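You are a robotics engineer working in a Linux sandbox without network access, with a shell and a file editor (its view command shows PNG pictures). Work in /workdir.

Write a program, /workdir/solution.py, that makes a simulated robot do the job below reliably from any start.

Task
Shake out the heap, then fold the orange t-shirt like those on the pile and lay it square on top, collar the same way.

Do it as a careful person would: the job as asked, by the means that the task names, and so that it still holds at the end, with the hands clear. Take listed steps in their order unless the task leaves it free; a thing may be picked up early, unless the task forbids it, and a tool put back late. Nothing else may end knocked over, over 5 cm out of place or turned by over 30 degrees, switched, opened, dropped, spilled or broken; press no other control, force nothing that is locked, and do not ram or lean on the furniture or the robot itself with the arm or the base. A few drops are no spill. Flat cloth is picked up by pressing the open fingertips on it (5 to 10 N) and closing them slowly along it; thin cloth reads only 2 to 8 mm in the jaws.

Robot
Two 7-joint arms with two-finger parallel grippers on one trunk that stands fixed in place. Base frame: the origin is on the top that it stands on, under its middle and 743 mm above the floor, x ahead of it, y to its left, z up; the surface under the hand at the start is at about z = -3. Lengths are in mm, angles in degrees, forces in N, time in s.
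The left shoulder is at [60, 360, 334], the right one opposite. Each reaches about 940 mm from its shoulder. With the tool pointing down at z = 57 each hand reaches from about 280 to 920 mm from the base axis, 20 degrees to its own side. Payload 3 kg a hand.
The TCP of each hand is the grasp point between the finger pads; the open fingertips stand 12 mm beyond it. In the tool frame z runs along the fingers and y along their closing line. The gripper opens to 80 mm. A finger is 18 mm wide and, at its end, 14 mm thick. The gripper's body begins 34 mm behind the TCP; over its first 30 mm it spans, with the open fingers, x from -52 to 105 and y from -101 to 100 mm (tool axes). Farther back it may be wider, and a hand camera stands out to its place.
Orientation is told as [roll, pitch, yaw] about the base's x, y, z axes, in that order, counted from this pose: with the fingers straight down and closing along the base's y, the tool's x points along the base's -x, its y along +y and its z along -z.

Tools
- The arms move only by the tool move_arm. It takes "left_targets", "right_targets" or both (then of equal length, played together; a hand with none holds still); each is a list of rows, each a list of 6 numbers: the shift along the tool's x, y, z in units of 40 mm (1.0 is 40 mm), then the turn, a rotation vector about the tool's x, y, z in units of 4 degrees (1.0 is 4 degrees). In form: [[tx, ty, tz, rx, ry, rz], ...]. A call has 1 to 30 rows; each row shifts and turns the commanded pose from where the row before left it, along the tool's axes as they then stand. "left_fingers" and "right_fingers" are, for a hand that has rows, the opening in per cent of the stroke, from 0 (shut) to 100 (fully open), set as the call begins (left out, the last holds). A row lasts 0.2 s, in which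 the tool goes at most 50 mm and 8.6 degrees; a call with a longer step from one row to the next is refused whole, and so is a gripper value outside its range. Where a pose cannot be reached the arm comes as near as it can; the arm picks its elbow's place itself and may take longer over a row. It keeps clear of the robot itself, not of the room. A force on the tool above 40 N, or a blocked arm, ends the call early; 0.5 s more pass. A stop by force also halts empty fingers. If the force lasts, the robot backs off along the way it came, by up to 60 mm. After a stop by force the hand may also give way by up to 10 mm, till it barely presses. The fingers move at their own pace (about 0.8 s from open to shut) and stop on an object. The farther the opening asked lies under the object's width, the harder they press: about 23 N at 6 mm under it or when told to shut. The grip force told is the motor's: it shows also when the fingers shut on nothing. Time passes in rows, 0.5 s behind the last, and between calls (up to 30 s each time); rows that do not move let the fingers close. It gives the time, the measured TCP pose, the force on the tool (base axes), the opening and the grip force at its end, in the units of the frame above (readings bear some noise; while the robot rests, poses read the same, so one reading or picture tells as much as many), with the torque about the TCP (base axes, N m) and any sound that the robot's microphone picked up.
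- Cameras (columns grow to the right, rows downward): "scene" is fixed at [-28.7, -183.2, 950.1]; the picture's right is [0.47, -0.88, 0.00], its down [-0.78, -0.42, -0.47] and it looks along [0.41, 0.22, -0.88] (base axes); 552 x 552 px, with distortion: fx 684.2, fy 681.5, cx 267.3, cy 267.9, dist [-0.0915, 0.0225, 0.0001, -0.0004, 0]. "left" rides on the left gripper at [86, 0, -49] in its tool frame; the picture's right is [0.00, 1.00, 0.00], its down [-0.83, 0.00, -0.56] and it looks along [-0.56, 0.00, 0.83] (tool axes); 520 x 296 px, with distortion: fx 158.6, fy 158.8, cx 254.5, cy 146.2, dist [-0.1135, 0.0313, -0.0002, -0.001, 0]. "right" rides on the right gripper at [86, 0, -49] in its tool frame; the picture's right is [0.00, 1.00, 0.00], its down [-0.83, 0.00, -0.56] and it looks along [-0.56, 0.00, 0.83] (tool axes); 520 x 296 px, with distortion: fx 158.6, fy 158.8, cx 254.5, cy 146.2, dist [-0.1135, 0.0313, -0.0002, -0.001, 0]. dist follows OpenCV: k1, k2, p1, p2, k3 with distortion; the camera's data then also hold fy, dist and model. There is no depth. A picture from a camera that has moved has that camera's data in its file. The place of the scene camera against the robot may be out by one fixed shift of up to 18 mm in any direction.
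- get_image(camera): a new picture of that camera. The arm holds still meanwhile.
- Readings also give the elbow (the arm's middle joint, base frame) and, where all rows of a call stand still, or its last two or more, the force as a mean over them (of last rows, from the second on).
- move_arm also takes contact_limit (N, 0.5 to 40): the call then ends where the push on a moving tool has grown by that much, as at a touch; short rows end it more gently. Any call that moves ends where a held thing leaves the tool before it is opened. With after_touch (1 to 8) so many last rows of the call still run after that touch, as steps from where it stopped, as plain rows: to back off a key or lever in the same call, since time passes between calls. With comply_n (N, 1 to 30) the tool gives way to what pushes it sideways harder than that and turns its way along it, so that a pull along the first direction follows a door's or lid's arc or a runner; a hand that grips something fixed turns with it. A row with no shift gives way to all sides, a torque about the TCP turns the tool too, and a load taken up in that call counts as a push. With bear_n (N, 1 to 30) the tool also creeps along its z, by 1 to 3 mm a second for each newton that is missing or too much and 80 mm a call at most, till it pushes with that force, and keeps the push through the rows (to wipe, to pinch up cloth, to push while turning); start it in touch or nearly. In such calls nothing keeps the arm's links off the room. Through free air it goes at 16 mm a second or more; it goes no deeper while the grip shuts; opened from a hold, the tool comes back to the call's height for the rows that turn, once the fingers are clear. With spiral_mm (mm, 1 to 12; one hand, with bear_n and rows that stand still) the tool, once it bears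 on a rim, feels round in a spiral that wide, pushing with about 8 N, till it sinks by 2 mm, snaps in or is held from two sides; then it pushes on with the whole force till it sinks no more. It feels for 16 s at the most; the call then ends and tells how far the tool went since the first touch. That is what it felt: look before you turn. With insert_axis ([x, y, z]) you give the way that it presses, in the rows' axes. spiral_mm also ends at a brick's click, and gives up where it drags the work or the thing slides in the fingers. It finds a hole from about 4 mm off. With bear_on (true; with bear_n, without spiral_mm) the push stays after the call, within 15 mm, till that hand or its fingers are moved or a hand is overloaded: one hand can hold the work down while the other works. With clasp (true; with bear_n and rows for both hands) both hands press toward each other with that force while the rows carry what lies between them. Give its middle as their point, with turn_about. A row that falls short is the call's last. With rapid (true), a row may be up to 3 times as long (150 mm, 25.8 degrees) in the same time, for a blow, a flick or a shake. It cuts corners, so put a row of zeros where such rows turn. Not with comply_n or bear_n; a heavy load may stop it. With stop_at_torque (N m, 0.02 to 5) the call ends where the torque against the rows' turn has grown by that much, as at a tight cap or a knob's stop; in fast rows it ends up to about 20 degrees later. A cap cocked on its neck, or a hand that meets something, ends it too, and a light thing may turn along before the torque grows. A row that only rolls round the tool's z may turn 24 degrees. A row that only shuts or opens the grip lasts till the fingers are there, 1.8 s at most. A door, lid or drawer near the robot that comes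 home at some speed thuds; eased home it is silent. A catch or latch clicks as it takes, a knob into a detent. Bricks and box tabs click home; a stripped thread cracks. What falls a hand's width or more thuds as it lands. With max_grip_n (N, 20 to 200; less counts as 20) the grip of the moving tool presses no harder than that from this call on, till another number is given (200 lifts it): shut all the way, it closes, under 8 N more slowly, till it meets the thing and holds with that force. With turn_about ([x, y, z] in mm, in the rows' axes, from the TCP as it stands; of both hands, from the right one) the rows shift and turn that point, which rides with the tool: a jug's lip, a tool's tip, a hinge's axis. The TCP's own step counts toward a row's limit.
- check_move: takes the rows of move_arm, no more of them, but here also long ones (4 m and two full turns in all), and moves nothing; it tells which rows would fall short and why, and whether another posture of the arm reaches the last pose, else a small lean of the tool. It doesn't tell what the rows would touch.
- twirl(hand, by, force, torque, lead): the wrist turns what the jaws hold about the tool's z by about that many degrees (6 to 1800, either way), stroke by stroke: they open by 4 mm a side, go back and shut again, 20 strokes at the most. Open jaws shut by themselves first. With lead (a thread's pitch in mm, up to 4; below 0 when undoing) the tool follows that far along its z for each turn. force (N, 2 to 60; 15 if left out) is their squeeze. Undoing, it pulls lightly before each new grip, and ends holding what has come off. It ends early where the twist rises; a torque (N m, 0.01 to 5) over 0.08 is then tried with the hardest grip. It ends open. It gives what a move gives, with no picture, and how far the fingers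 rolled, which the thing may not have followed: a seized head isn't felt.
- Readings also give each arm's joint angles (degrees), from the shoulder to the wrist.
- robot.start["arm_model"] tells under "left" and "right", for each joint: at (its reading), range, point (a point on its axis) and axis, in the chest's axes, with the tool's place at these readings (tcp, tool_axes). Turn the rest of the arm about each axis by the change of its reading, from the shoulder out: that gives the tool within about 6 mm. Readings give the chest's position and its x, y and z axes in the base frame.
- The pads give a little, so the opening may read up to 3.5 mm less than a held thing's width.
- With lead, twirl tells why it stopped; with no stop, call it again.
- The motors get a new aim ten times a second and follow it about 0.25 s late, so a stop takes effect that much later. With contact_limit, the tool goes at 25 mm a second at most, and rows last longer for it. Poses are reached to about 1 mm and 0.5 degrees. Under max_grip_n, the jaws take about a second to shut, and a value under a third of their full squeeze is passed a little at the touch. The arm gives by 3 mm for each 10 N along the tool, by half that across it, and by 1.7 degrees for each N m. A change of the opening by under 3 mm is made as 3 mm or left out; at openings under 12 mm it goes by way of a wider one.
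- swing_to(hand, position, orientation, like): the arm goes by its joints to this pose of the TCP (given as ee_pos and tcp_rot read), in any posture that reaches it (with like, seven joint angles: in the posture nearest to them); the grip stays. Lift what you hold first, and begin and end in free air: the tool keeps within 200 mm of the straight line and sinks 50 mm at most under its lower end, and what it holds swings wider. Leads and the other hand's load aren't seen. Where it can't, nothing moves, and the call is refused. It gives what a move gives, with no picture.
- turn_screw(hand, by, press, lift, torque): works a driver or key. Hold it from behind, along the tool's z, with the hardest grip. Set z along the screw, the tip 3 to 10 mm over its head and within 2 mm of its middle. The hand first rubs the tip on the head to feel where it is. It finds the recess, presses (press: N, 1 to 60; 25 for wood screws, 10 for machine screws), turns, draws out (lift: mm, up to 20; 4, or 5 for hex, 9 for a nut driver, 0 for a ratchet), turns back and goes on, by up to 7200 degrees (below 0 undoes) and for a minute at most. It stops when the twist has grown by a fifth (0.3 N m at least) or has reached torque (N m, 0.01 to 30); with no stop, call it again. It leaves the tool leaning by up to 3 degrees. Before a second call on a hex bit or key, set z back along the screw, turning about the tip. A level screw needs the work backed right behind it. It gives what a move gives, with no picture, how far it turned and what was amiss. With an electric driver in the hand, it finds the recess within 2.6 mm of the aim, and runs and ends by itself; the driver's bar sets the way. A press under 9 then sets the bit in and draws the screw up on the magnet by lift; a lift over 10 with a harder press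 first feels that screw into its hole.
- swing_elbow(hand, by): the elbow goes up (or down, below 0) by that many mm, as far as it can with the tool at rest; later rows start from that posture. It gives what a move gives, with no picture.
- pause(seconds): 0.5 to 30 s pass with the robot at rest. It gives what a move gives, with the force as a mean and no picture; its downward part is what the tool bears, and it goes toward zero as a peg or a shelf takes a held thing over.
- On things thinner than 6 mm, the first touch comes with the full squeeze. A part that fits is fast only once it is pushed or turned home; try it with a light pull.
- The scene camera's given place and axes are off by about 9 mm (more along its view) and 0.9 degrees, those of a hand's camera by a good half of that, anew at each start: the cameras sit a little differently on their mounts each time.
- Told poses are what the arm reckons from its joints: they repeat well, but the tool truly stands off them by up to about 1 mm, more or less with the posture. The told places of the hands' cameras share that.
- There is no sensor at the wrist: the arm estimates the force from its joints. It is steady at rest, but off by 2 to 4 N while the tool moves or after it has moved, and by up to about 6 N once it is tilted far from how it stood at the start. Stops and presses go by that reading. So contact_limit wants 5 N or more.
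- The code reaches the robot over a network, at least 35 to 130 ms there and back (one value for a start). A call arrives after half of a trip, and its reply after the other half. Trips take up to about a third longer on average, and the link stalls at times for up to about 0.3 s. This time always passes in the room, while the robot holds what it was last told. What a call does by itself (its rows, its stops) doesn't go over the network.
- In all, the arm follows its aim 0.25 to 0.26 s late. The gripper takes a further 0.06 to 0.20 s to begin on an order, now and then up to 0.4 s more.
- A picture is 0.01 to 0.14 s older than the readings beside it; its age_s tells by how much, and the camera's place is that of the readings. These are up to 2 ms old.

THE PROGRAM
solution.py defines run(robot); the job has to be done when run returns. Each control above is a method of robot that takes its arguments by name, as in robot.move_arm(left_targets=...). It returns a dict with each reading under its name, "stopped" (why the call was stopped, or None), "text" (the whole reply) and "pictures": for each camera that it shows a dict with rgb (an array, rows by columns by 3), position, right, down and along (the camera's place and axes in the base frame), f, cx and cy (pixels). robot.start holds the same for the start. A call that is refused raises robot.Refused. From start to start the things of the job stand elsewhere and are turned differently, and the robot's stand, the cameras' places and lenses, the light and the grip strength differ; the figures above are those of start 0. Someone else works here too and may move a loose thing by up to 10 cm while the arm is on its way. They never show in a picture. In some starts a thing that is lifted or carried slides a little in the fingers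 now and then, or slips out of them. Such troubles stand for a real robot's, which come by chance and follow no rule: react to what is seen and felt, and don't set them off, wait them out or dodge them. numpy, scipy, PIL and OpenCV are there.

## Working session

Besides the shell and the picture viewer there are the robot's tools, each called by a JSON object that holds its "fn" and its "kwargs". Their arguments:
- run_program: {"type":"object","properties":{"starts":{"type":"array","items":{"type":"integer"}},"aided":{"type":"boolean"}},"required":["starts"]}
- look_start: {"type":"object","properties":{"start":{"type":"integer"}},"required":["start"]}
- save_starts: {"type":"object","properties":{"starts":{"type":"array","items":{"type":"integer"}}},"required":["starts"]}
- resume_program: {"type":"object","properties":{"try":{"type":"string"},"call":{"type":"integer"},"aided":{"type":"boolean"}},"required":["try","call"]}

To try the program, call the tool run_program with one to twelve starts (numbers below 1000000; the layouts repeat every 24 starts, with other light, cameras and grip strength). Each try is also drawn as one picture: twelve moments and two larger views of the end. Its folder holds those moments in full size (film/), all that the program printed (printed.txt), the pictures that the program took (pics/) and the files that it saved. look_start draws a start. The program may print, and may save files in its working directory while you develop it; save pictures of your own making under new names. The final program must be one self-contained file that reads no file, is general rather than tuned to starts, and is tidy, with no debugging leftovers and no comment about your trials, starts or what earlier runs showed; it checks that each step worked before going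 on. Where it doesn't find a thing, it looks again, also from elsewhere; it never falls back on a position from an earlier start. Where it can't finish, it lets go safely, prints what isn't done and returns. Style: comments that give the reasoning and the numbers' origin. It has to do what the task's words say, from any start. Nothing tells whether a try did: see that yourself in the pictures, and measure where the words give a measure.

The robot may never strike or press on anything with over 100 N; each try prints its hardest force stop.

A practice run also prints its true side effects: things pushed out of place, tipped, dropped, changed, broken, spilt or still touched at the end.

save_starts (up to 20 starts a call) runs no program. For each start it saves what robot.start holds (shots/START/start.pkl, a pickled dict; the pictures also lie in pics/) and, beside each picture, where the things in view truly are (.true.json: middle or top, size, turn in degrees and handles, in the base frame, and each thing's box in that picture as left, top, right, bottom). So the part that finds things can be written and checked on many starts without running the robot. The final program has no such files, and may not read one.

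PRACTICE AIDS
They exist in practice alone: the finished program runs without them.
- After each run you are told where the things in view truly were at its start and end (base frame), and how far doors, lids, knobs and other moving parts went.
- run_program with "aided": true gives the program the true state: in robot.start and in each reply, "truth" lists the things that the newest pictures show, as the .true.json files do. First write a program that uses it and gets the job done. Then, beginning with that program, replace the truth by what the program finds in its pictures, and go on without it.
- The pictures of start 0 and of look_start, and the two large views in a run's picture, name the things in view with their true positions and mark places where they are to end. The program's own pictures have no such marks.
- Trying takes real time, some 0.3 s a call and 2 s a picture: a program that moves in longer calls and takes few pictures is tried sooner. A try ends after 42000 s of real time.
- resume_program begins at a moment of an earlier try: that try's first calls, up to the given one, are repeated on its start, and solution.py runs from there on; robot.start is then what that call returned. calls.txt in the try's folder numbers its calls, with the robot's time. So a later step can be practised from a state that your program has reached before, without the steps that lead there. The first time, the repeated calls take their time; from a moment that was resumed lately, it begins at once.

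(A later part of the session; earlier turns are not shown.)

```bash
cd /workdir && cat src/10_base.py src/20_arms.py
```

```text
"""Shake out a crumpled t-shirt, fold it like those on the pile and lay it on top.

Lengths are in mm, angles in degrees, forces in N; places are in the base frame.
"""
import contextlib
import functools
import itertools

import cv2
import numpy as np
from scipy import ndimage, optimize
from scipy.spatial import cKDTree
from scipy.spatial.transform import Rotation

HANDS = ("left", "right")
SIDE = {"left": 1, "right": -1}
OTHER = {"left": "right", "right": "left"}


class Trouble(Exception):
    """A step did not work; the job looks at the shirt again and goes on from there."""


# ---------------------------------------------------------------- plane geometry

def norm(v):
    return np.linalg.norm(v, axis=-1)


def unit(v):
    v = np.asarray(v, float)
    return v / np.maximum(norm(v), 1e-9)[..., None]


def heading(angle):
    return np.stack([np.cos(np.radians(angle)), np.sin(np.radians(angle))], -1)


def angle_of(v):
    return np.degrees(np.arctan2(v[..., 1], v[..., 0]))


def wrap(angle):
    return (angle + 180) % 360 - 180


def left_of(v):
    return np.stack([-v[..., 1], v[..., 0]], -1)


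def box(x0, x1, y0, y1):
    return np.array([[x0, y0], [x1, y0], [x1, y1], [x0, y1]], float)


def outline_points(polygon, spacing):
    """Points at even spacing round a closed polygon."""
    ring = np.vstack([polygon, polygon[:1]])
    run = np.concatenate([[0], np.cumsum(norm(np.diff(ring, axis=0)))])
    marks = np.arange(0, run[-1], spacing)
    return np.stack([np.interp(marks, run, ring[:, k]) for k in (0, 1)], -1)


class Frame:
    """A place and heading on the table. For a shirt, x runs from hem to collar."""

    def __init__(self, origin, angle):
        self.origin, self.angle = np.array(origin, float), float(angle)
        self.x = heading(angle)
        self.y = left_of(self.x)

    def to_base(self, local):
        return self.origin + np.asarray(local, float) @ np.array([self.x, self.y])

    def to_local(self, xy):
        return (np.asarray(xy, float) - self.origin) @ np.array([self.x, self.y]).T

    def moved(self, local, turn=0):
        return Frame(self.to_base(local), self.angle + turn)

    def offset_of(self, other):
        """The move that takes this frame to another."""
        return self.to_local(other.origin), wrap(other.angle - self.angle)

    @property
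    def place(self):
        return np.append(self.origin, self.angle)

    @classmethod
    def at(cls, place):
        return cls(place[:2], place[2])


class Grid:
    """A square top-down map; rows run along the base's x, columns along its y."""

    def __init__(self, centre, reach, cell):
        self.cell = cell
        self.corner = np.asarray(centre, float) - reach
        self.shape = (int(2 * reach / cell) + 1,) * 2
        self.xy = self.corner + cell * np.moveaxis(np.indices(self.shape), 0, -1)

    def index(self, xy):
        return (np.asarray(xy, float) - self.corner) / self.cell

    def sample(self, values, xy):
        where = np.moveaxis(self.index(np.atleast_2d(xy)), -1, 0)
        return ndimage.map_coordinates(values, where, order=1, mode="nearest", output=float)

    def fill(self, *polygons):
        mask = np.zeros(self.shape, np.uint8)
        for polygon in polygons:
            cv2.fillPoly(mask, [np.int32(self.index(polygon)[:, ::-1] * 16)], 1, shift=4)
        return mask > 0

    def depth_in(self, mask):
        """Distance to the mask's edge: positive inside it, negative outside."""
        inside, outside = (cv2.distanceTransform(np.uint8(m), cv2.DIST_L2, 5) for m in (mask, ~mask))
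        return np.where(mask, inside - 0.5, 0.5 - outside) * self.cell

    def outline(self, mask):
        rings = cv2.findContours(np.uint8(mask), cv2.RETR_EXTERNAL, cv2.CHAIN_APPROX_NONE)[0]
        return self.corner + self.cell * max(rings, key=cv2.contourArea)[:, 0, ::-1]


def largest_part(mask):
    labels, count = ndimage.label(mask)
    return labels == 1 + np.bincount(labels.ravel())[1:].argmax() if count else mask


def opened(mask, size):
    """The mask without what is thinner than size cells."""
    disc = cv2.getStructuringElement(cv2.MORPH_ELLIPSE, (size, size))
    return cv2.morphologyEx(np.uint8(mask), cv2.MORPH_OPEN, disc) > 0


# ---------------------------------------------------------------- the arms' shape and reach

# A pose is [x, y, z, yaw, pitch, roll] of the TCP. At yaw 0 the fingers close along y and the
# camera is on the -x side; a positive pitch leans the hand away from its camera. A way is an
# array of poses, and "ways" holds one for each hand that moves.
SHOULDER = {hand: np.array([60.0, 360 * SIDE[hand], 334]) for hand in HANDS}
UPPER_ARM, FOREARM, WRIST_OFFSET, HAND_LENGTH = 327, 393, 88, 207     # from the arm model
WRIST_SPAN = (210, 712)           # shoulder to wrist, with the elbow at the ends of its range
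JOINT_RANGE = 164                 # of the first and the last joint, either way from its middle
FINGERTIP = 12                    # beyond the TCP
STROKE = 80
UP = np.array([0, 0, 1.0])

# Balls [x, y, z, radius] that cover a hand (tool frame) and the mast between the arms.
HAND_BALLS = np.array([[0, 0, -5, 35], [0, -65, -70, 45], [0, 65, -70, 45], [0, 0, -70, 52],
                       [80, 0, -60, 35], [0, 0, -140, 55], [0, 0, -220, 60]], float)
MAST_BALLS = np.array([[0, 0, 25, 45], [30, 0, 100, 30], [-25, 0, 100, 30], [-80, 0, 100, 30]]
                      + [[-0.2 * (z - 110), 0, z, 30] for z in range(170, 900, 60)], float)
HAND_CORNERS = np.array([[*xy, -34] for xy in [*box(-32, 32, -100, 100), (105, 0), (-52, 0)]])


def pose(xy, z, yaw, pitch=0, roll=0):
    xy = np.asarray(xy, float)
    return np.stack(np.broadcast_arrays(xy[..., 0], xy[..., 1], z, yaw, pitch, roll), -1)


def raised(poses, by):
    return poses + np.array([0, 0, by, 0, 0, 0])


def part(ways, poses):
    return {hand: way[poses] for hand, way in ways.items()}


def along_way(way, marks):
    """The poses at fractional places in a way."""
    count = way.shape[-2]
    return np.transpose([np.interp(marks, range(count), own) for own in np.eye(count)]) @ way


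def tool_axes(poses):
    turns = Rotation.from_euler("ZYX", poses.reshape(-1, 6)[:, 3:], degrees=True)
    return (turns.as_matrix() * [-1, 1, -1]).reshape(poses.shape[:-1] + (3, 3))


def bearing(hand, poses):
    return angle_of(poses[..., :2] - SHOULDER[hand][:2])


def wrist_turn(hand, poses):
    """How far the last joint stands from the middle of its range, which is at -45."""
    return poses[..., 3] - bearing(hand, poses) + 45 * SIDE[hand]


def unwound(hand, way):
    """The way with whole turns taken off its yaw, so that it begins in the wrist's range."""
    way = np.array(way, float, ndmin=2)
    way[..., 3] -= 360 * np.round(wrist_turn(hand, way[..., :1, :]) / 360)
    return way


def turned_round(way):
    """The same grips with the camera on the hand's other side."""
    return way * [1, 1, 1, 1, -1, -1] + [0, 0, 0, 180, 0, 0]


def leaned(hand, way):
    """The way with the hand leant where upright it would barely reach."""
    height = way[..., 2] + HAND_LENGTH - SHOULDER[hand][2]
    near = np.sqrt(np.maximum((WRIST_SPAN[0] + 30) ** 2 - np.maximum(height, 0) ** 2, 0))
    far = np.sqrt(np.maximum((WRIST_SPAN[1] - 25) ** 2 - height ** 2, 0))
    outward = heading(way[..., 3] - bearing(hand, way))       # how pitch and roll move the wrist
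    # The camera and the hand's body keep off the table, and a pinch needs both fingertips down.
    roll = np.interp(way[..., 2], (20, 25, 60), (6, 16, 28))
    way = way.copy()
    for axis, limits in enumerate(((-14, 25), (-roll, roll))):
        radius = (norm(way[..., :2] - SHOULDER[hand][:2]) - WRIST_OFFSET
                  + HAND_LENGTH * (np.radians(way[..., 4:]) * outward).sum(-1))
        lean = np.degrees((np.clip(radius, near, far) - radius) / HAND_LENGTH)
        way[..., 4 + axis] = np.clip(
            way[..., 4 + axis] + lean * outward[..., axis] / np.maximum(outward[..., axis] ** 2, 0.3), *limits)
    return way


def through_gap(hand, way):
    """The way with the wrist kept before the mast, where the hand goes past it on the other arm's side."""
    back = (70, -150 * SIDE[hand]) - way[:, :2]
    x, y = (np.minimum(norm(back) / HAND_LENGTH, 0.9)[:, None] * heading(angle_of(back) - way[:, 3])).T
    lean = np.degrees([np.arctan2(x, np.sqrt(1 - x * x - y * y)), -np.arcsin(y)])
    return np.where(back[:, :1] > 0, pose(way[:, :2], way[:, 2], way[:, 3], *lean), leaned(hand, way))


def elbow_and_wrist(hand, poses):
    """Where they stand with the elbow up."""
    along_tool, shoulder = tool_axes(poses)[..., 2], SHOULDER[hand]
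    flange = poses[..., :3] - HAND_LENGTH * along_tool
    back = unit((shoulder - flange) * [1, 1, 0]) + 0.3 * UP       # roughly along the forearm
    wrist = flange + WRIST_OFFSET * unit(back - along_tool * (back * along_tool).sum(-1, keepdims=True))
    span, out = norm(wrist - shoulder)[..., None], unit(wrist - shoulder)
    foot = (span ** 2 + UPPER_ARM ** 2 - FOREARM ** 2) / (2 * span)
    rise = np.sqrt(np.maximum(UPPER_ARM ** 2 - foot ** 2, 0))
    return shoulder + foot * out + rise * unit(UP - out * out[..., 2:]), wrist


def arm_shape(hand, poses):
    """Balls that cover the arm, and how far it is from its joints' ends."""
    axes, shoulder = tool_axes(poses), SHOULDER[hand]
    elbow, wrist = elbow_and_wrist(hand, poses)
    balls = [(poses[..., :3] + axes @ ball[:3], ball[3]) for ball in HAND_BALLS]
    balls += [(wrist + share * (elbow - wrist), 70) for share in (0, 0.25, 0.5, 0.75)]
    balls += [(elbow + share * (shoulder - elbow), 112) for share in (0, 0.5, 1)]
    balls += [(np.broadcast_to(shoulder - drop * UP, elbow.shape), 100) for drop in (140, 280)]
    turn = wrist_turn(hand, poses)
    turn += wrap(angle_of(np.einsum("...i,...ij->...j", wrist - poses[..., :3], axes)) - turn)
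    turn = np.maximum(abs(turn), abs(bearing(hand, poses[..., :3] - HAND_LENGTH * axes[..., 2])))
    # A hand that is low has to come down past the shoulder's height, where the span is least.
    least_span = norm(np.maximum(wrist - shoulder, [-np.inf, -np.inf, 0]))
    slack = np.min([least_span - WRIST_SPAN[0], WRIST_SPAN[1] - norm(wrist - shoulder),
                    4 * (JOINT_RANGE - 3 - turn)], axis=0)          # a degree counts as 4 mm
    return (np.stack([b[0] for b in balls], -2), np.array([b[1] for b in balls])), slack


def gap(first, second):
    """The least distance between two sets of balls."""
    a, b = np.float32(first[0]), np.float32(second[0])
    squares = (a * a).sum(-1)[..., None] + (b * b).sum(-1)[..., None, :] - 2 * a @ np.swapaxes(b, -1, -2)
    return (np.sqrt(np.abs(squares)) - np.float32(first[1][:, None] + second[1])).min((-1, -2))


def own_clearances(shape, slack):
    """How far one arm keeps from its joints' ends, the mast and its own shoulder."""
    at, radii = shape
    # A hand meets its own shoulder from the narrow side.
    return [slack, gap(shape, (MAST_BALLS[:, :3], MAST_BALLS[:, 3])),
            gap((at[..., :7, :], radii[:7]), (at[..., -4:, :], radii[-4:] - 25))]


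def clearances(ways):
    """All clearances of the arms, pose by pose; a hand that has no way is parked."""
    left, right = (arm_shape(hand, ways.get(hand, PARKED[hand][None])) for hand in HANDS)
    return own_clearances(*left) + own_clearances(*right) + [gap(left[0], right[0])]


def least(rooms):
    """The least of several clearances all along a way."""
    return functools.reduce(np.minimum, rooms).min(-1)


def underside(poses):
    """The lowest corners of a hand's body and camera."""
    return poses[..., None, :3] + HAND_CORNERS @ np.swapaxes(tool_axes(poses), -1, -2)


def posture(hand, goal):
    """The joint angles for a pose with the elbow up and the wrist not wound round."""
    toward, side = bearing(hand, goal), SIDE[hand]
    elbow, wrist = elbow_and_wrist(hand, goal)
    upper, fore, tool = (np.degrees(np.arctan2(link[:2] @ heading(toward), link[2]))
                         for link in (elbow - SHOULDER[hand], wrist - elbow, -tool_axes(goal)[:, 2]))
    upper, fore = upper - 14.6, fore % 360 + 12.1       # the elbow joint lies off both links' axes
    return np.array([-side * toward, upper, 0, fore - upper, 0, 180 + tool - fore, side * (goal[3] - toward)]).tolist()


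# ---------------------------------------------------------------- moving

PARKED = {hand: pose((400, 480 * SIDE[hand]), 400, 0) for hand in HANDS}
IN_GAP = {hand: pose((50, 150 * SIDE[hand]), 480, -87 * SIDE[hand]) for hand in HANDS}
ROW_TIME = 0.2
BRISK, CALM, GENTLE, CREEP = 235, 150, 80, 8      # speeds in mm/s
EMPTY_JAWS = 1.2                          # cloth reads 2 mm or more


class Arms:
    """Both arms, moved through poses in the base frame."""

    def __init__(self, robot):
        self.robot, self.reading = robot, robot.start

    def pose(self, hand):
        return unwound(hand, [*self.reading[hand + "_ee_pos"], *self.reading[hand + "_tcp_rot"][::-1]])[0]

    def force(self, hand):
        return np.array(self.reading[hand + "_contact_force"])

    def opening(self, hand):
        return self.reading[hand + "_gripper_width"]

    def rows(self, hand, way):
        """The tool's own steps that lead from where it is through these poses."""
        way = np.vstack([self.pose(hand), way])
        axes = tool_axes(way)
        shifts = np.einsum("nij,ni->nj", axes[:-1], np.diff(way[:, :3], axis=0))
        turns = Rotation.from_matrix(np.swapaxes(axes[:-1], 1, 2) @ axes[1:]).as_rotvec(degrees=True)
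        return np.hstack([shifts / 40, turns / 4]).round(5).tolist()

    def play(self, rows, opening=None, **options):
        """Run rows of any number. Gives the reason of a stop, if contact_limit asks for one."""
        for first in range(0, max(map(len, rows.values())), 30):
            call = {hand + "_targets": steps[first:first + 30] for hand, steps in rows.items()}
            if opening is not None:
                call.update({hand + "_fingers": 100 * opening / STROKE for hand in rows})
            try:
                self.reading = self.robot.move_arm(**call, **options)
            except self.robot.Refused as refusal:
                raise Trouble(f"a move was refused: {refusal}")
            if self.reading["stopped"]:
                if "contact_limit" in options:
                    return self.reading["stopped"]
                raise Trouble(self.reading["stopped"])

    def stay(self, hands, opening=None, **options):
        """Come to rest, or let the fingers go to an opening."""
        self.play({hand: [[0] * 6] for hand in hands}, opening, **options)

    def follow(self, ways, speeds=BRISK, opening=None, **options):
        """Go straight from pose to pose, all hands in step, with a speed for each leg or for all."""
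        ways = {hand: np.vstack([self.pose(hand), way]) for hand, way in ways.items()}
        legs = np.array([np.diff(way, axis=0) for way in ways.values()])
        # A row may turn by a degree for each 6 mm that it may go.
        lengths = np.maximum(norm(legs[..., :3]), 6 * norm(legs[..., 3:])).max(0)
        counts = np.maximum(np.ceil(lengths / (ROW_TIME * np.asarray(speeds))), 1).astype(int)
        marks = np.concatenate([leg + np.arange(1, n + 1) / n for leg, n in enumerate(counts)])
        stop = self.play({hand: self.rows(hand, along_way(way, marks)) for hand, way in ways.items()}, opening, **options)
        for hand, way in ways.items():
            if not stop and norm(self.pose(hand)[:3] - way[-1, :3]) > 30:
                raise Trouble(f"the {hand} hand fell short of its aim")
        return stop

    def can_follow(self, ways):
        try:
            reply = self.robot.check_move(**{hand + "_targets": self.rows(hand, way) for hand, way in ways.items()})
        except self.robot.Refused:
            return False
        return reply["text"].startswith("every row is in reach")

    def rise(self, hands, height):
        """Lift the hands straight to a height, or as near to it as they come."""
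        with contextlib.suppress(Trouble):
            self.follow({hand: raised(self.pose(hand), max(height - self.pose(hand)[2], 0)) for hand in hands}, CALM)

    def touch(self, goals):
        """Lower each hand toward its pose till it barely presses on something."""
        while goals and (stop := self.follow(goals, CREEP, contact_limit=6)):
            goals = {hand: goal for hand, goal in goals.items() if f"({OTHER[hand]} hand)" in stop}

    def swing(self, hand, goal):
        try:
            self.reading = self.robot.swing_to(hand=hand, position=goal[:3].tolist(), like=posture(hand, goal),
                                               orientation=wrap(goal[:2:-1]).tolist())
        except self.robot.Refused as refusal:
            log('SWING', hand, goal, refusal)
            return False
        log('swing', hand, goal, self.reading['t'], self.reading[hand + '_joint angles'], self.reading['stopped'])
        return not self.reading["stopped"]

    def swing_past_mast(self, hand, goal):
        """Swing to a pose, by way of the gap beside the mast if the direct way is barred."""
        behind = min(self.pose(hand)[0], goal[0]) < 60
        return self.swing(hand, goal) or (behind and self.swing(hand, IN_GAP[hand]) and self.swing(hand, goal))

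    def travel(self, goals):
        """Swing empty hands to these poses, which also brings the elbows back up."""
        due = {hand: unwound(hand, goals.get(hand, PARKED[hand]))[0] for hand in HANDS}
        for aside in (None, None, *HANDS, None):
            if aside in due:
                self.swing_past_mast(aside, PARKED[aside])
            for hand in sorted(due, key=lambda hand: (hand == aside, hand in goals)):
                if norm(self.pose(hand) - due[hand]) < 5 or self.swing_past_mast(hand, due[hand]):
                    del due[hand]
            if not due:
                return
        raise Trouble("the arms are in each other's way")
```

```bash
cd /workdir && cat src/30_vision.py src/35_shirt.py
```

```text
# ---------------------------------------------------------------- pictures

# For one material, red - green rises and falls again as the light grows, because the cameras
# compress highlights. This is that curve for wood, over the green value. Measured against it,
# a material reads about the same in light and shadow, and the cloth 1.8 times the table.
WOOD_CURVE = ((15, 30, 60, 90, 120, 150, 180, 210, 235, 255), (10, 18, 26, 34, 38, 35, 30, 25, 17, 10))
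CLOTH_OVER_TABLE = 1.8

# Where a true-mounted hand camera sees the open fingertips (column of the inner edge, row of
# the top edge; the mean over many mountings), and how far they are along its view.
FINGERTIP_PIXELS = np.array([[193.9, 197.05], [315.1, 197.05]])
FINGERTIP_DEPTH = 97.0


def smoothed(picture):
    return cv2.GaussianBlur(np.float32(picture["rgb"]), (0, 0), 0.7)


def undistort(picture, pixels):
    matrix = np.array([[picture["f"], 0, picture["cx"]], [0, picture["fy"], picture["cy"]], [0, 0, 1]])
    return cv2.undistortPoints(np.float64(pixels)[:, None], matrix, np.float64(picture["dist"]))[:, 0]


class HandCamera:
    """A hand camera's mounting error, blind pixels and table colour, from its own pictures."""

    def __init__(self, pictures):
        # The hand is grey in every picture; all else is wood-coloured in at least one.
        colour = np.max([rgb[..., 0] - rgb[..., 2] for rgb in map(smoothed, pictures)], axis=0)
        tips = np.array([self._fingertip(colour, *tip) for tip in FINGERTIP_PIXELS])
        if np.abs(tips - FINGERTIP_PIXELS).max() > 24 or abs(tips[0, 1] - tips[1, 1]) > 6:
            tips = FINGERTIP_PIXELS
        # The fingertips are so near that they show the camera's shift, hardly its tilt.
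        due, seen = (undistort(pictures[0], t) for t in (FINGERTIP_PIXELS, tips))
        depth = FINGERTIP_DEPTH * np.ptp(due[:, 0]) / np.ptp(seen[:, 0])
        self.shift = FINGERTIP_DEPTH * np.append(due.mean(0), 1) - depth * np.append(seen.mean(0), 1)

        blind = np.zeros(colour.shape, np.uint8)
        finger = np.array([[7, -7], [-32, -7], [-130, 95], [-25, 95], [7, 40]])
        for tip, mirror in zip(tips, (1, -1)):
            cv2.fillPoly(blind, [np.int32(tip + finger * [mirror, 1])], 1)
        body = np.flatnonzero(np.median(colour[225:, 215:295], axis=1)
                              < 0.65 * np.median(colour[180:220, 215:295]))
        blind[225 + (body[0] if len(body) else 70) - 12:] = 1
        self.blind = blind > 0

        # The robot stands on the table, so there is table between and before its arms' feet.
        ahead = Grid((250, 0), 220, 10).xy
        self.table_colour = 1
        self.table_colour = np.nanmedian([View(p, self).on_plane("redness", ahead, 0) for p in pictures])

    @staticmethod
    def _fingertip(colour, column, row, zoom=4):
        inward = 1 if column < colour.shape[1] / 2 else -1
        left, top = int(column - 15 * inward - 40), int(row - 26)
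        window = cv2.resize(colour[top:top + 70, left:left + 80], None, fx=zoom, fy=zoom)
        grey = window < np.percentile(window, [6, 60]).mean()
        rows, columns = np.nonzero(largest_part(opened(grey, 4 * zoom + 1)))
        if not len(rows):
            return np.zeros(2)
        edge = columns.max() if inward > 0 else columns.min()
        return np.array([left, top]) + (np.array([edge, rows.min()]) + 0.5) / zoom - 0.5


class View:
    """One picture of a hand camera, to be read at places in the base frame."""

    def __init__(self, picture, camera):
        self.picture, self.camera = picture, camera
        self.axes = np.array([picture[k] for k in ("right", "down", "along")], float)
        self.position = picture["position"] + camera.shift @ self.axes
        rgb = smoothed(picture)
        rgb[camera.blind] = np.nan
        red, green, blue = np.moveaxis(rgb, -1, 0)
        redness = (red - green) / np.interp(green, *WOOD_CURVE)
        # Hue tells cloth from wood less clearly than redness does, but sheen doesn't change it.
        hue = (red - green) / np.maximum(red - blue + 12, 25) + 0.0012 * np.maximum(green, 90)
        self.layers = {
            "green": green, "redness": redness, "hue": hue,
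            # 1 on cloth, 0 on the table, about -0.5 on the floor, -1.3 on grey, less on blue
            "orange": (redness / camera.table_colour - 1) / (CLOTH_OVER_TABLE - 1),
            "trust": np.interp(red, (246, 253), (1, 0.1)),      # colour is lost where red clips
        }

    def learn_wood(self, xy, z, bare):
        """Measure colours against this picture's own bare table, at each brightness."""
        bare = bare & (self.on_plane("orange", xy, z) > -0.6)
        levels = np.int32(self.on_plane("green", xy, z)[bare] / 8)
        known = np.flatnonzero(np.bincount(levels) > 30)
        if len(known):
            wood = {name: np.interp(self.layers["green"], 8 * known + 4,
                                    ndimage.median(self.on_plane(name, xy, z)[bare], levels, known))
                    for name in ("redness", "hue")}
            # Flat cloth is 0.55 redder than wood, and 0.11 farther in hue.
            self.layers["orange"] = ((self.layers["redness"] / wood["redness"] - 1) / 0.55
                                     + np.maximum(self.layers["hue"] - wood["hue"], -0.11) / 0.11) / 2

    def on_plane(self, layer, xy, z):
        """A layer's values at these places on a level plane; NaN where they aren't seen."""
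        picture = self.picture
        ray = (xy - self.position[:2]) @ self.axes[:, :2].T + (z - self.position[2]) * self.axes[:, 2]
        depth = np.maximum(ray[..., 2], 1)
        x, y = ray[..., 0] / depth, ray[..., 1] / depth
        k1, k2, p1, p2, k3 = picture["dist"]
        r2 = x * x + y * y
        bulge = 1 + r2 * (k1 + r2 * (k2 + r2 * k3))
        column = (x * bulge + 2 * p1 * x * y + p2 * (r2 + 2 * x * x)) * picture["f"] + picture["cx"]
        row = (y * bulge + p1 * (r2 + 2 * y * y) + 2 * p2 * x * y) * picture["fy"] + picture["cy"]
        column, row = (np.float32(np.clip(v, -9, 9999)) for v in (column, row))
        return cv2.remap(np.float32(self.layers[layer]), column, row, cv2.INTER_LINEAR,
                         borderMode=cv2.BORDER_CONSTANT, borderValue=np.nan)


def fused(views, xy, z):
    """How orange these places are by all views together; NaN where none shows them."""
    orange, trust = (np.array([view.on_plane(layer, xy, z) for view in views]) for layer in ("orange", "trust"))
    weight = np.nansum(trust * np.isfinite(orange), 0)
    return np.nansum(trust * np.clip(orange, -1, 0.8), 0) / np.where(weight > 0, weight, np.nan)


def mean_seen(maps, unseen=0.0):
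    """The mean of several maps over those that show each place."""
    count = np.isfinite(maps).sum(0)
    return np.where(count, np.nansum(maps, 0) / np.maximum(count, 1), unseen)


def best_match(grid, values, pattern, reach, angles):
    """The frame in which pattern(local places) agrees best with a map, and how well."""
    patch = Grid((0, 0), grid.cell * round(reach / grid.cell), grid.cell)
    found = []
    for angle in angles:
        kernel = np.float32(pattern(Frame((0, 0), angle).to_local(patch.xy)))
        score = cv2.filter2D(np.float32(values), -1, kernel, borderType=cv2.BORDER_CONSTANT)
        best = np.unravel_index(score.argmax(), score.shape)
        found.append((Frame(grid.xy[best], angle), score[best]))
    return max(found, key=lambda match: match[1])


def depth_in_box(local, size):
    return (np.asarray(size) / 2 - np.abs(local)).min(-1)


# ---------------------------------------------------------------- table and pile

TABLE_SIZE = (1200, 800)          # measured in top-down maps


def find_table(views):
    """The table top: wood just inside its edges and something else just outside."""
    grid = Grid((250, 0), 1100, 10)
    maps = np.array([view.on_plane("orange", grid.xy, 0) for view in views])
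    maps[maps < -0.95] = np.nan       # the grey robot hides what is behind it
    wood = mean_seen(np.clip(maps + 0.3, -0.25, 0.25))

    def edges(local):
        depth = depth_in_box(local, TABLE_SIZE)
        return np.clip(depth / 10, -1, 1) * (np.abs(depth) < 50) + 0.15 * (depth > 0)

    rough, _ = best_match(grid, wood, edges, 800, range(0, 180, 4))
    return best_match(grid, wood, edges, 800, rough.angle + np.arange(-3, 3.1, 0.75))[0]


# The folded shirts on the pile, in the frame of the top one (x toward the collar).
PILE_SIZE = (244, 215)
PILE_OUTLINE = box(-122, 134, -116, 116)      # with the shirt below, which lies a little askew
PILE_HEIGHT = 42
DISC, DISC_RADIUS = np.array([-22, 6]), 23.5  # the print: a white disc over three blue bars
BARS = ((-40, 53), (-57, 37), (-73, 21))      # each bar's x from the disc, and its half length
PRINT_MIDDLE, PRINT_REACH = DISC - (26, 0), 66


def ink(local):
    x, y = np.moveaxis(local - DISC, -1, 0)
    return np.any([np.hypot(x, y) < DISC_RADIUS] + [(abs(x - at) < 4.5) & (abs(y) < half) for at, half in BARS], 0)


def print_pattern(local):
    """Weights that set the print against the cloth about it."""
    inked = ink(local)
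    plain = (abs(local - PRINT_MIDDLE).max(-1) < PRINT_REACH) & ~inked
    return plain / plain.sum() - inked / inked.sum()


def find_print(views, z, guess, reach):
    """The frame of a folded shirt within reach of a guess, by its print; None if that isn't seen."""
    def orange(xy):
        return mean_seen(np.clip([view.on_plane("orange", xy, z) for view in views], -1.3, 0.6), 0.6)

    grid = Grid(guess.origin, reach + 110, 4)
    rough, _ = best_match(grid, orange(grid.xy) - 0.6, print_pattern, 132, guess.angle + np.arange(-42, 43, 6))
    local = Grid(PRINT_MIDDLE, PRINT_REACH, 2).xy

    def unlike(place, blur):
        maps = (ndimage.gaussian_filter(np.float32(m), blur).ravel() for m in (ink(local), orange(Frame.at(place).to_base(local))))
        return np.dot(*(unit(m - m.mean()) for m in maps))

    place = rough.place
    for blur in (4, 1.5):
        fit = optimize.minimize(unlike, place, blur, "Nelder-Mead",
                                options={"initial_simplex": place + 5 * np.eye(4, 3), "xatol": 0.1})
        place = fit.x
    return Frame.at(place) if fit.fun < -0.65 else None


def find_pile(views, table, table_z):
    """The top shirt of the pile, roughly: a cloth rectangle that bears the print."""
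    grid = Grid(table.origin, 760, 6)
    allowed = depth_in_box(table.to_local(grid.xy), TABLE_SIZE) > -20
    maps = np.array([view.on_plane("orange", grid.xy, table_z + PILE_HEIGHT) for view in views])
    for layer in maps:
        cloth = ndimage.binary_fill_holes(ndimage.binary_closing(layer > 0.45, iterations=2))
        layer[(layer < -0.6) & ~cloth] = np.nan       # grey that is not the print: the robot
    orange = np.where(allowed, mean_seen(np.clip(maps, -1, 1)), 0)

    def pile(local):
        depth = depth_in_box(local, PILE_SIZE) - 8
        inside, outside = (depth > 0) & (depth < 35), (depth < 0) & (depth > -35)
        return inside / inside.sum() - 0.5 * outside / outside.sum() + 0.6 * print_pattern(local)

    return best_match(grid, orange, pile, 210, range(0, 360, 10))[0]


# ---------------------------------------------------------------- the shirt's outline

class Shape:
    """An outline that the shirt should have at some stage, in its own frame."""

    def __init__(self, outline):
        self.outline, self.edge = outline, outline_points(outline, 12)
        self.middle, self.area = self.edge.mean(0), cv2.contourArea(np.float32(outline))
        self.grid = Grid(self.middle, 400, 2)
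        self.depth_map = self.grid.depth_in(self.grid.fill(outline))

    def depth(self, local):
        return self.grid.sample(self.depth_map, local)

    def fit(self, cloth, guess):
        return Frame.at(optimize.least_squares(lambda place: self.depth(Frame.at(place).to_local(cloth.edge)),
                                               guess.place, loss="cauchy", f_scale=8).x)

    def flaw(self, cloth, frame):
        """How far the cloth sticks out of this outline or falls short of it; sleeves may."""
        body = self.edge[abs(self.edge[:, 1]) <= HEM[1]]
        return -min(self.depth(frame.to_local(cloth.edge)).min(),
                    cloth.grid.sample(cloth.depth, frame.to_base(body)).min())


# The flat shirt, measured in top-down maps; x runs from the hem to the collar.
HEM, ARMPIT, CUFF_LOW, CUFF, SHOULDER_SEAM, NECK = HALF_SHIRT = np.array(
    [[0, 177], [277, 177], [275, 222], [355, 265], [430, 160], [468, 55]], float)
PRINT = np.array([300.0, 0])
MIRROR = np.array([1, -1])
CREASE = PILE_SIZE[1] / 2         # the side folds lie so far from the middle
FLAT = Shape(np.vstack([HALF_SHIRT, [[456, 0]], HALF_SHIRT[::-1] * MIRROR]))
ONE_SIDE_IN = {side: Shape(np.minimum(FLAT.outline, (np.inf, CREASE)) * (1, side)) for side in (1, -1)}
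STRIP = Shape(np.clip(FLAT.outline, -CREASE, (np.inf, CREASE)))
PACKET = Shape(box(-0.5, 0.5, -0.5, 0.5) * PILE_SIZE)
PACKET_THICKNESS = 16


class Cloth:
    """The shirt as seen from above: its mask in a map and its outline."""

    def __init__(self, grid, mask, orange):
        self.grid, self.mask, self.orange = grid, mask, orange
        self.depth = grid.depth_in(mask)
        self.edge = outline_points(ndimage.gaussian_filter1d(grid.outline(mask), 1.5, axis=0, mode="wrap"), 6)
        self.middle = grid.xy[mask].mean(0)
        self.area = mask.sum() * grid.cell ** 2

    def inside(self, point, depth):
        """The place nearest to a point that lies so deep in the cloth."""
        places = self.grid.xy[self.depth >= min(depth, self.depth.max())]
        return places[norm(places - point).argmin()]

    def corner(self, near, outward):
        """The point of the outline that juts out most in a direction, near a given one."""
        apart = self.edge - near
        return self.edge[np.argmax(apart @ outward - norm(apart) ** 2 / 90)]

    def edge_from(self, frame, start, toward):
        """Where a ray from inside leaves the cloth, all in a frame's own axes."""
        ray = start + np.arange(400)[:, None] * np.asarray(toward)
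        return ray[np.argmax(self.grid.sample(self.depth, frame.to_base(ray)) < 0)]

    def cut_off(self):
        """The points of the outline at which the pictures end."""
        return self.edge[self.grid.sample(self.grid.depth_in(np.isnan(self.orange)), self.edge) > -6]

    def ends(self):
        """The two points of the outline that are farthest apart."""
        apart = norm(self.edge[:, None] - self.edge)
        return self.edge[list(np.unravel_index(apart.argmax(), apart.shape))]

    def tips(self):
        """Lobes and corners, the one with the narrowest neck first: it is likely a sleeve."""
        hull = self.grid.fill(cv2.convexHull(np.float32(self.edge))[:, 0])
        notch = self.grid.sample(self.grid.depth_in(hull), self.edge)
        lobes = []
        for steps in range(8, 20):
            before, after = np.roll(self.edge, steps, 0), np.roll(self.edge, -steps, 0)
            in_cloth = self.grid.sample(self.depth, (before + after) / 2) > 0
            set_off = 40 + np.minimum(np.roll(notch, steps), np.roll(notch, -steps)) - notch
            lobes.append(in_cloth * set_off * steps / (norm(after - before) + 20))
        lobes = ndimage.gaussian_filter1d(np.max(lobes, axis=0), 1, mode="wrap")
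        peaks = np.flatnonzero(lobes == ndimage.maximum_filter1d(lobes, 17, mode="wrap"))
        return self.edge[peaks[np.argsort(-lobes[peaks])]]

    def shows_print(self):
        return ((self.depth > 10) & (self.orange < -0.2)).sum() * self.grid.cell ** 2 > 400


class Lie:
    """The shirt lying flat but for one straight fold, which may also miss it altogether."""

    def __init__(self, numbers):
        x, y, angle, fold_angle, self.fold_offset = self.numbers = numbers
        self.frame = Frame(np.array([x, y]) - FLAT.middle[0] * heading(angle), angle)
        self.fold_normal = heading(fold_angle)

    def past_fold(self, local):
        return (local - FLAT.middle) @ self.fold_normal - self.fold_offset

    def place(self, local):
        """Where these points of the flat shirt lie."""
        over = np.maximum(self.past_fold(local), 0)[..., None]
        return self.frame.to_base(local - 2 * over * self.fold_normal)

    def overlap(self, local):
        """How deep these points lie over or under the part on the fold's other side."""
        mirrored = local - 2 * self.past_fold(local)[..., None] * self.fold_normal
        return FLAT.depth(mirrored)

    def misses(self, cloth):
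        """How far the seen outline is from this one, and this one outside the seen."""
        local = self.frame.to_local(cloth.edge[::2])
        depth = np.minimum(np.maximum(FLAT.depth(local), self.overlap(local)), -self.past_fold(local))
        return np.concatenate([depth, np.minimum(cloth.grid.sample(cloth.depth, self.place(FLAT.edge)), 0)])

    def misfit(self, cloth):
        return np.sqrt((self.misses(cloth) ** 2).sum() / len(cloth.edge[::2]))


def radii(points, centre):
    """How far a shape reaches from a centre, in 72 directions."""
    reach = np.zeros(72)
    np.maximum.at(reach, np.int32(np.round(angle_of(points - centre) / 5)) % 72, norm(points - centre))
    return reach


@functools.lru_cache
def folded_shapes():
    """Fold, middle and radii of the shirt for folds all over it."""
    points = FLAT.grid.xy[::4, ::4][FLAT.depth_map[::4, ::4] > 0]
    shapes = []
    for fold in itertools.product(range(0, 360, 10), range(0, 241, 20)):
        lying = Lie((0, 0, 0, *fold)).place(points)
        cells = np.unique(np.round(lying / 12) @ [1, 1j]).mean() * 12
        middle = np.array([cells.real, cells.imag])
        shapes.append((fold, middle, radii(lying, middle)))
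    return [np.array(column) for column in zip(*shapes)]


def fit_lie(cloth):
    """The once-folded shirt whose outline is most like the one seen."""
    folds, middles, reaches = folded_shapes()
    seen = radii(cloth.grid.xy[cloth.mask], cloth.middle)
    unlike = np.array([np.abs(reaches - np.roll(seen, -turn)).mean(1) for turn in range(72)])
    lies = []
    for turn in np.argsort(unlike.min(1))[:14]:
        shape = unlike[turn].argmin()
        guess = [*Frame(cloth.middle, 5 * turn).to_base(-middles[shape]), 5 * turn, *folds[shape]]
        lies.append(Lie(optimize.least_squares(lambda numbers: Lie(numbers).misses(cloth), guess,
                                               loss="soft_l1", f_scale=10, max_nfev=25).x))
    return min(lies, key=lambda lie: lie.misfit(cloth))


def find_cloth(views, table, table_z, pile):
    """The largest patch of cloth on the table besides the pile; None if there is none."""
    grid = Grid(table.origin, 760, 3)
    on_table = depth_in_box(table.to_local(grid.xy), TABLE_SIZE)
    corners = pile.to_base(PILE_OUTLINE)
    hidden = np.zeros(grid.shape, bool)
    for view in views:
        eye = view.position
        beyond = eye[:2] + (corners - eye[:2]) / (1 - PILE_HEIGHT / (eye[2] - table_z))
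        hidden |= grid.fill(cv2.convexHull(np.float32(np.vstack([corners, beyond])))[:, 0])

    def patch(orange, level):
        mask = largest_part(opened((orange > level) & (on_table > -50) & ~hidden, 3))
        return ndimage.binary_fill_holes(~opened(~mask, 3))

    rough = patch(fused(views, grid.xy, table_z + 4), 0.45)
    for view in views:
        view.learn_wood(grid.xy, table_z, (on_table > 20) & (grid.depth_in(rough | hidden) < -15))
    orange = fused(views, grid.xy, table_z + 4)
    mask = patch(orange, 0.45)
    return Cloth(grid, mask, orange) if mask.sum() * grid.cell ** 2 > 100 * 100 else None
```

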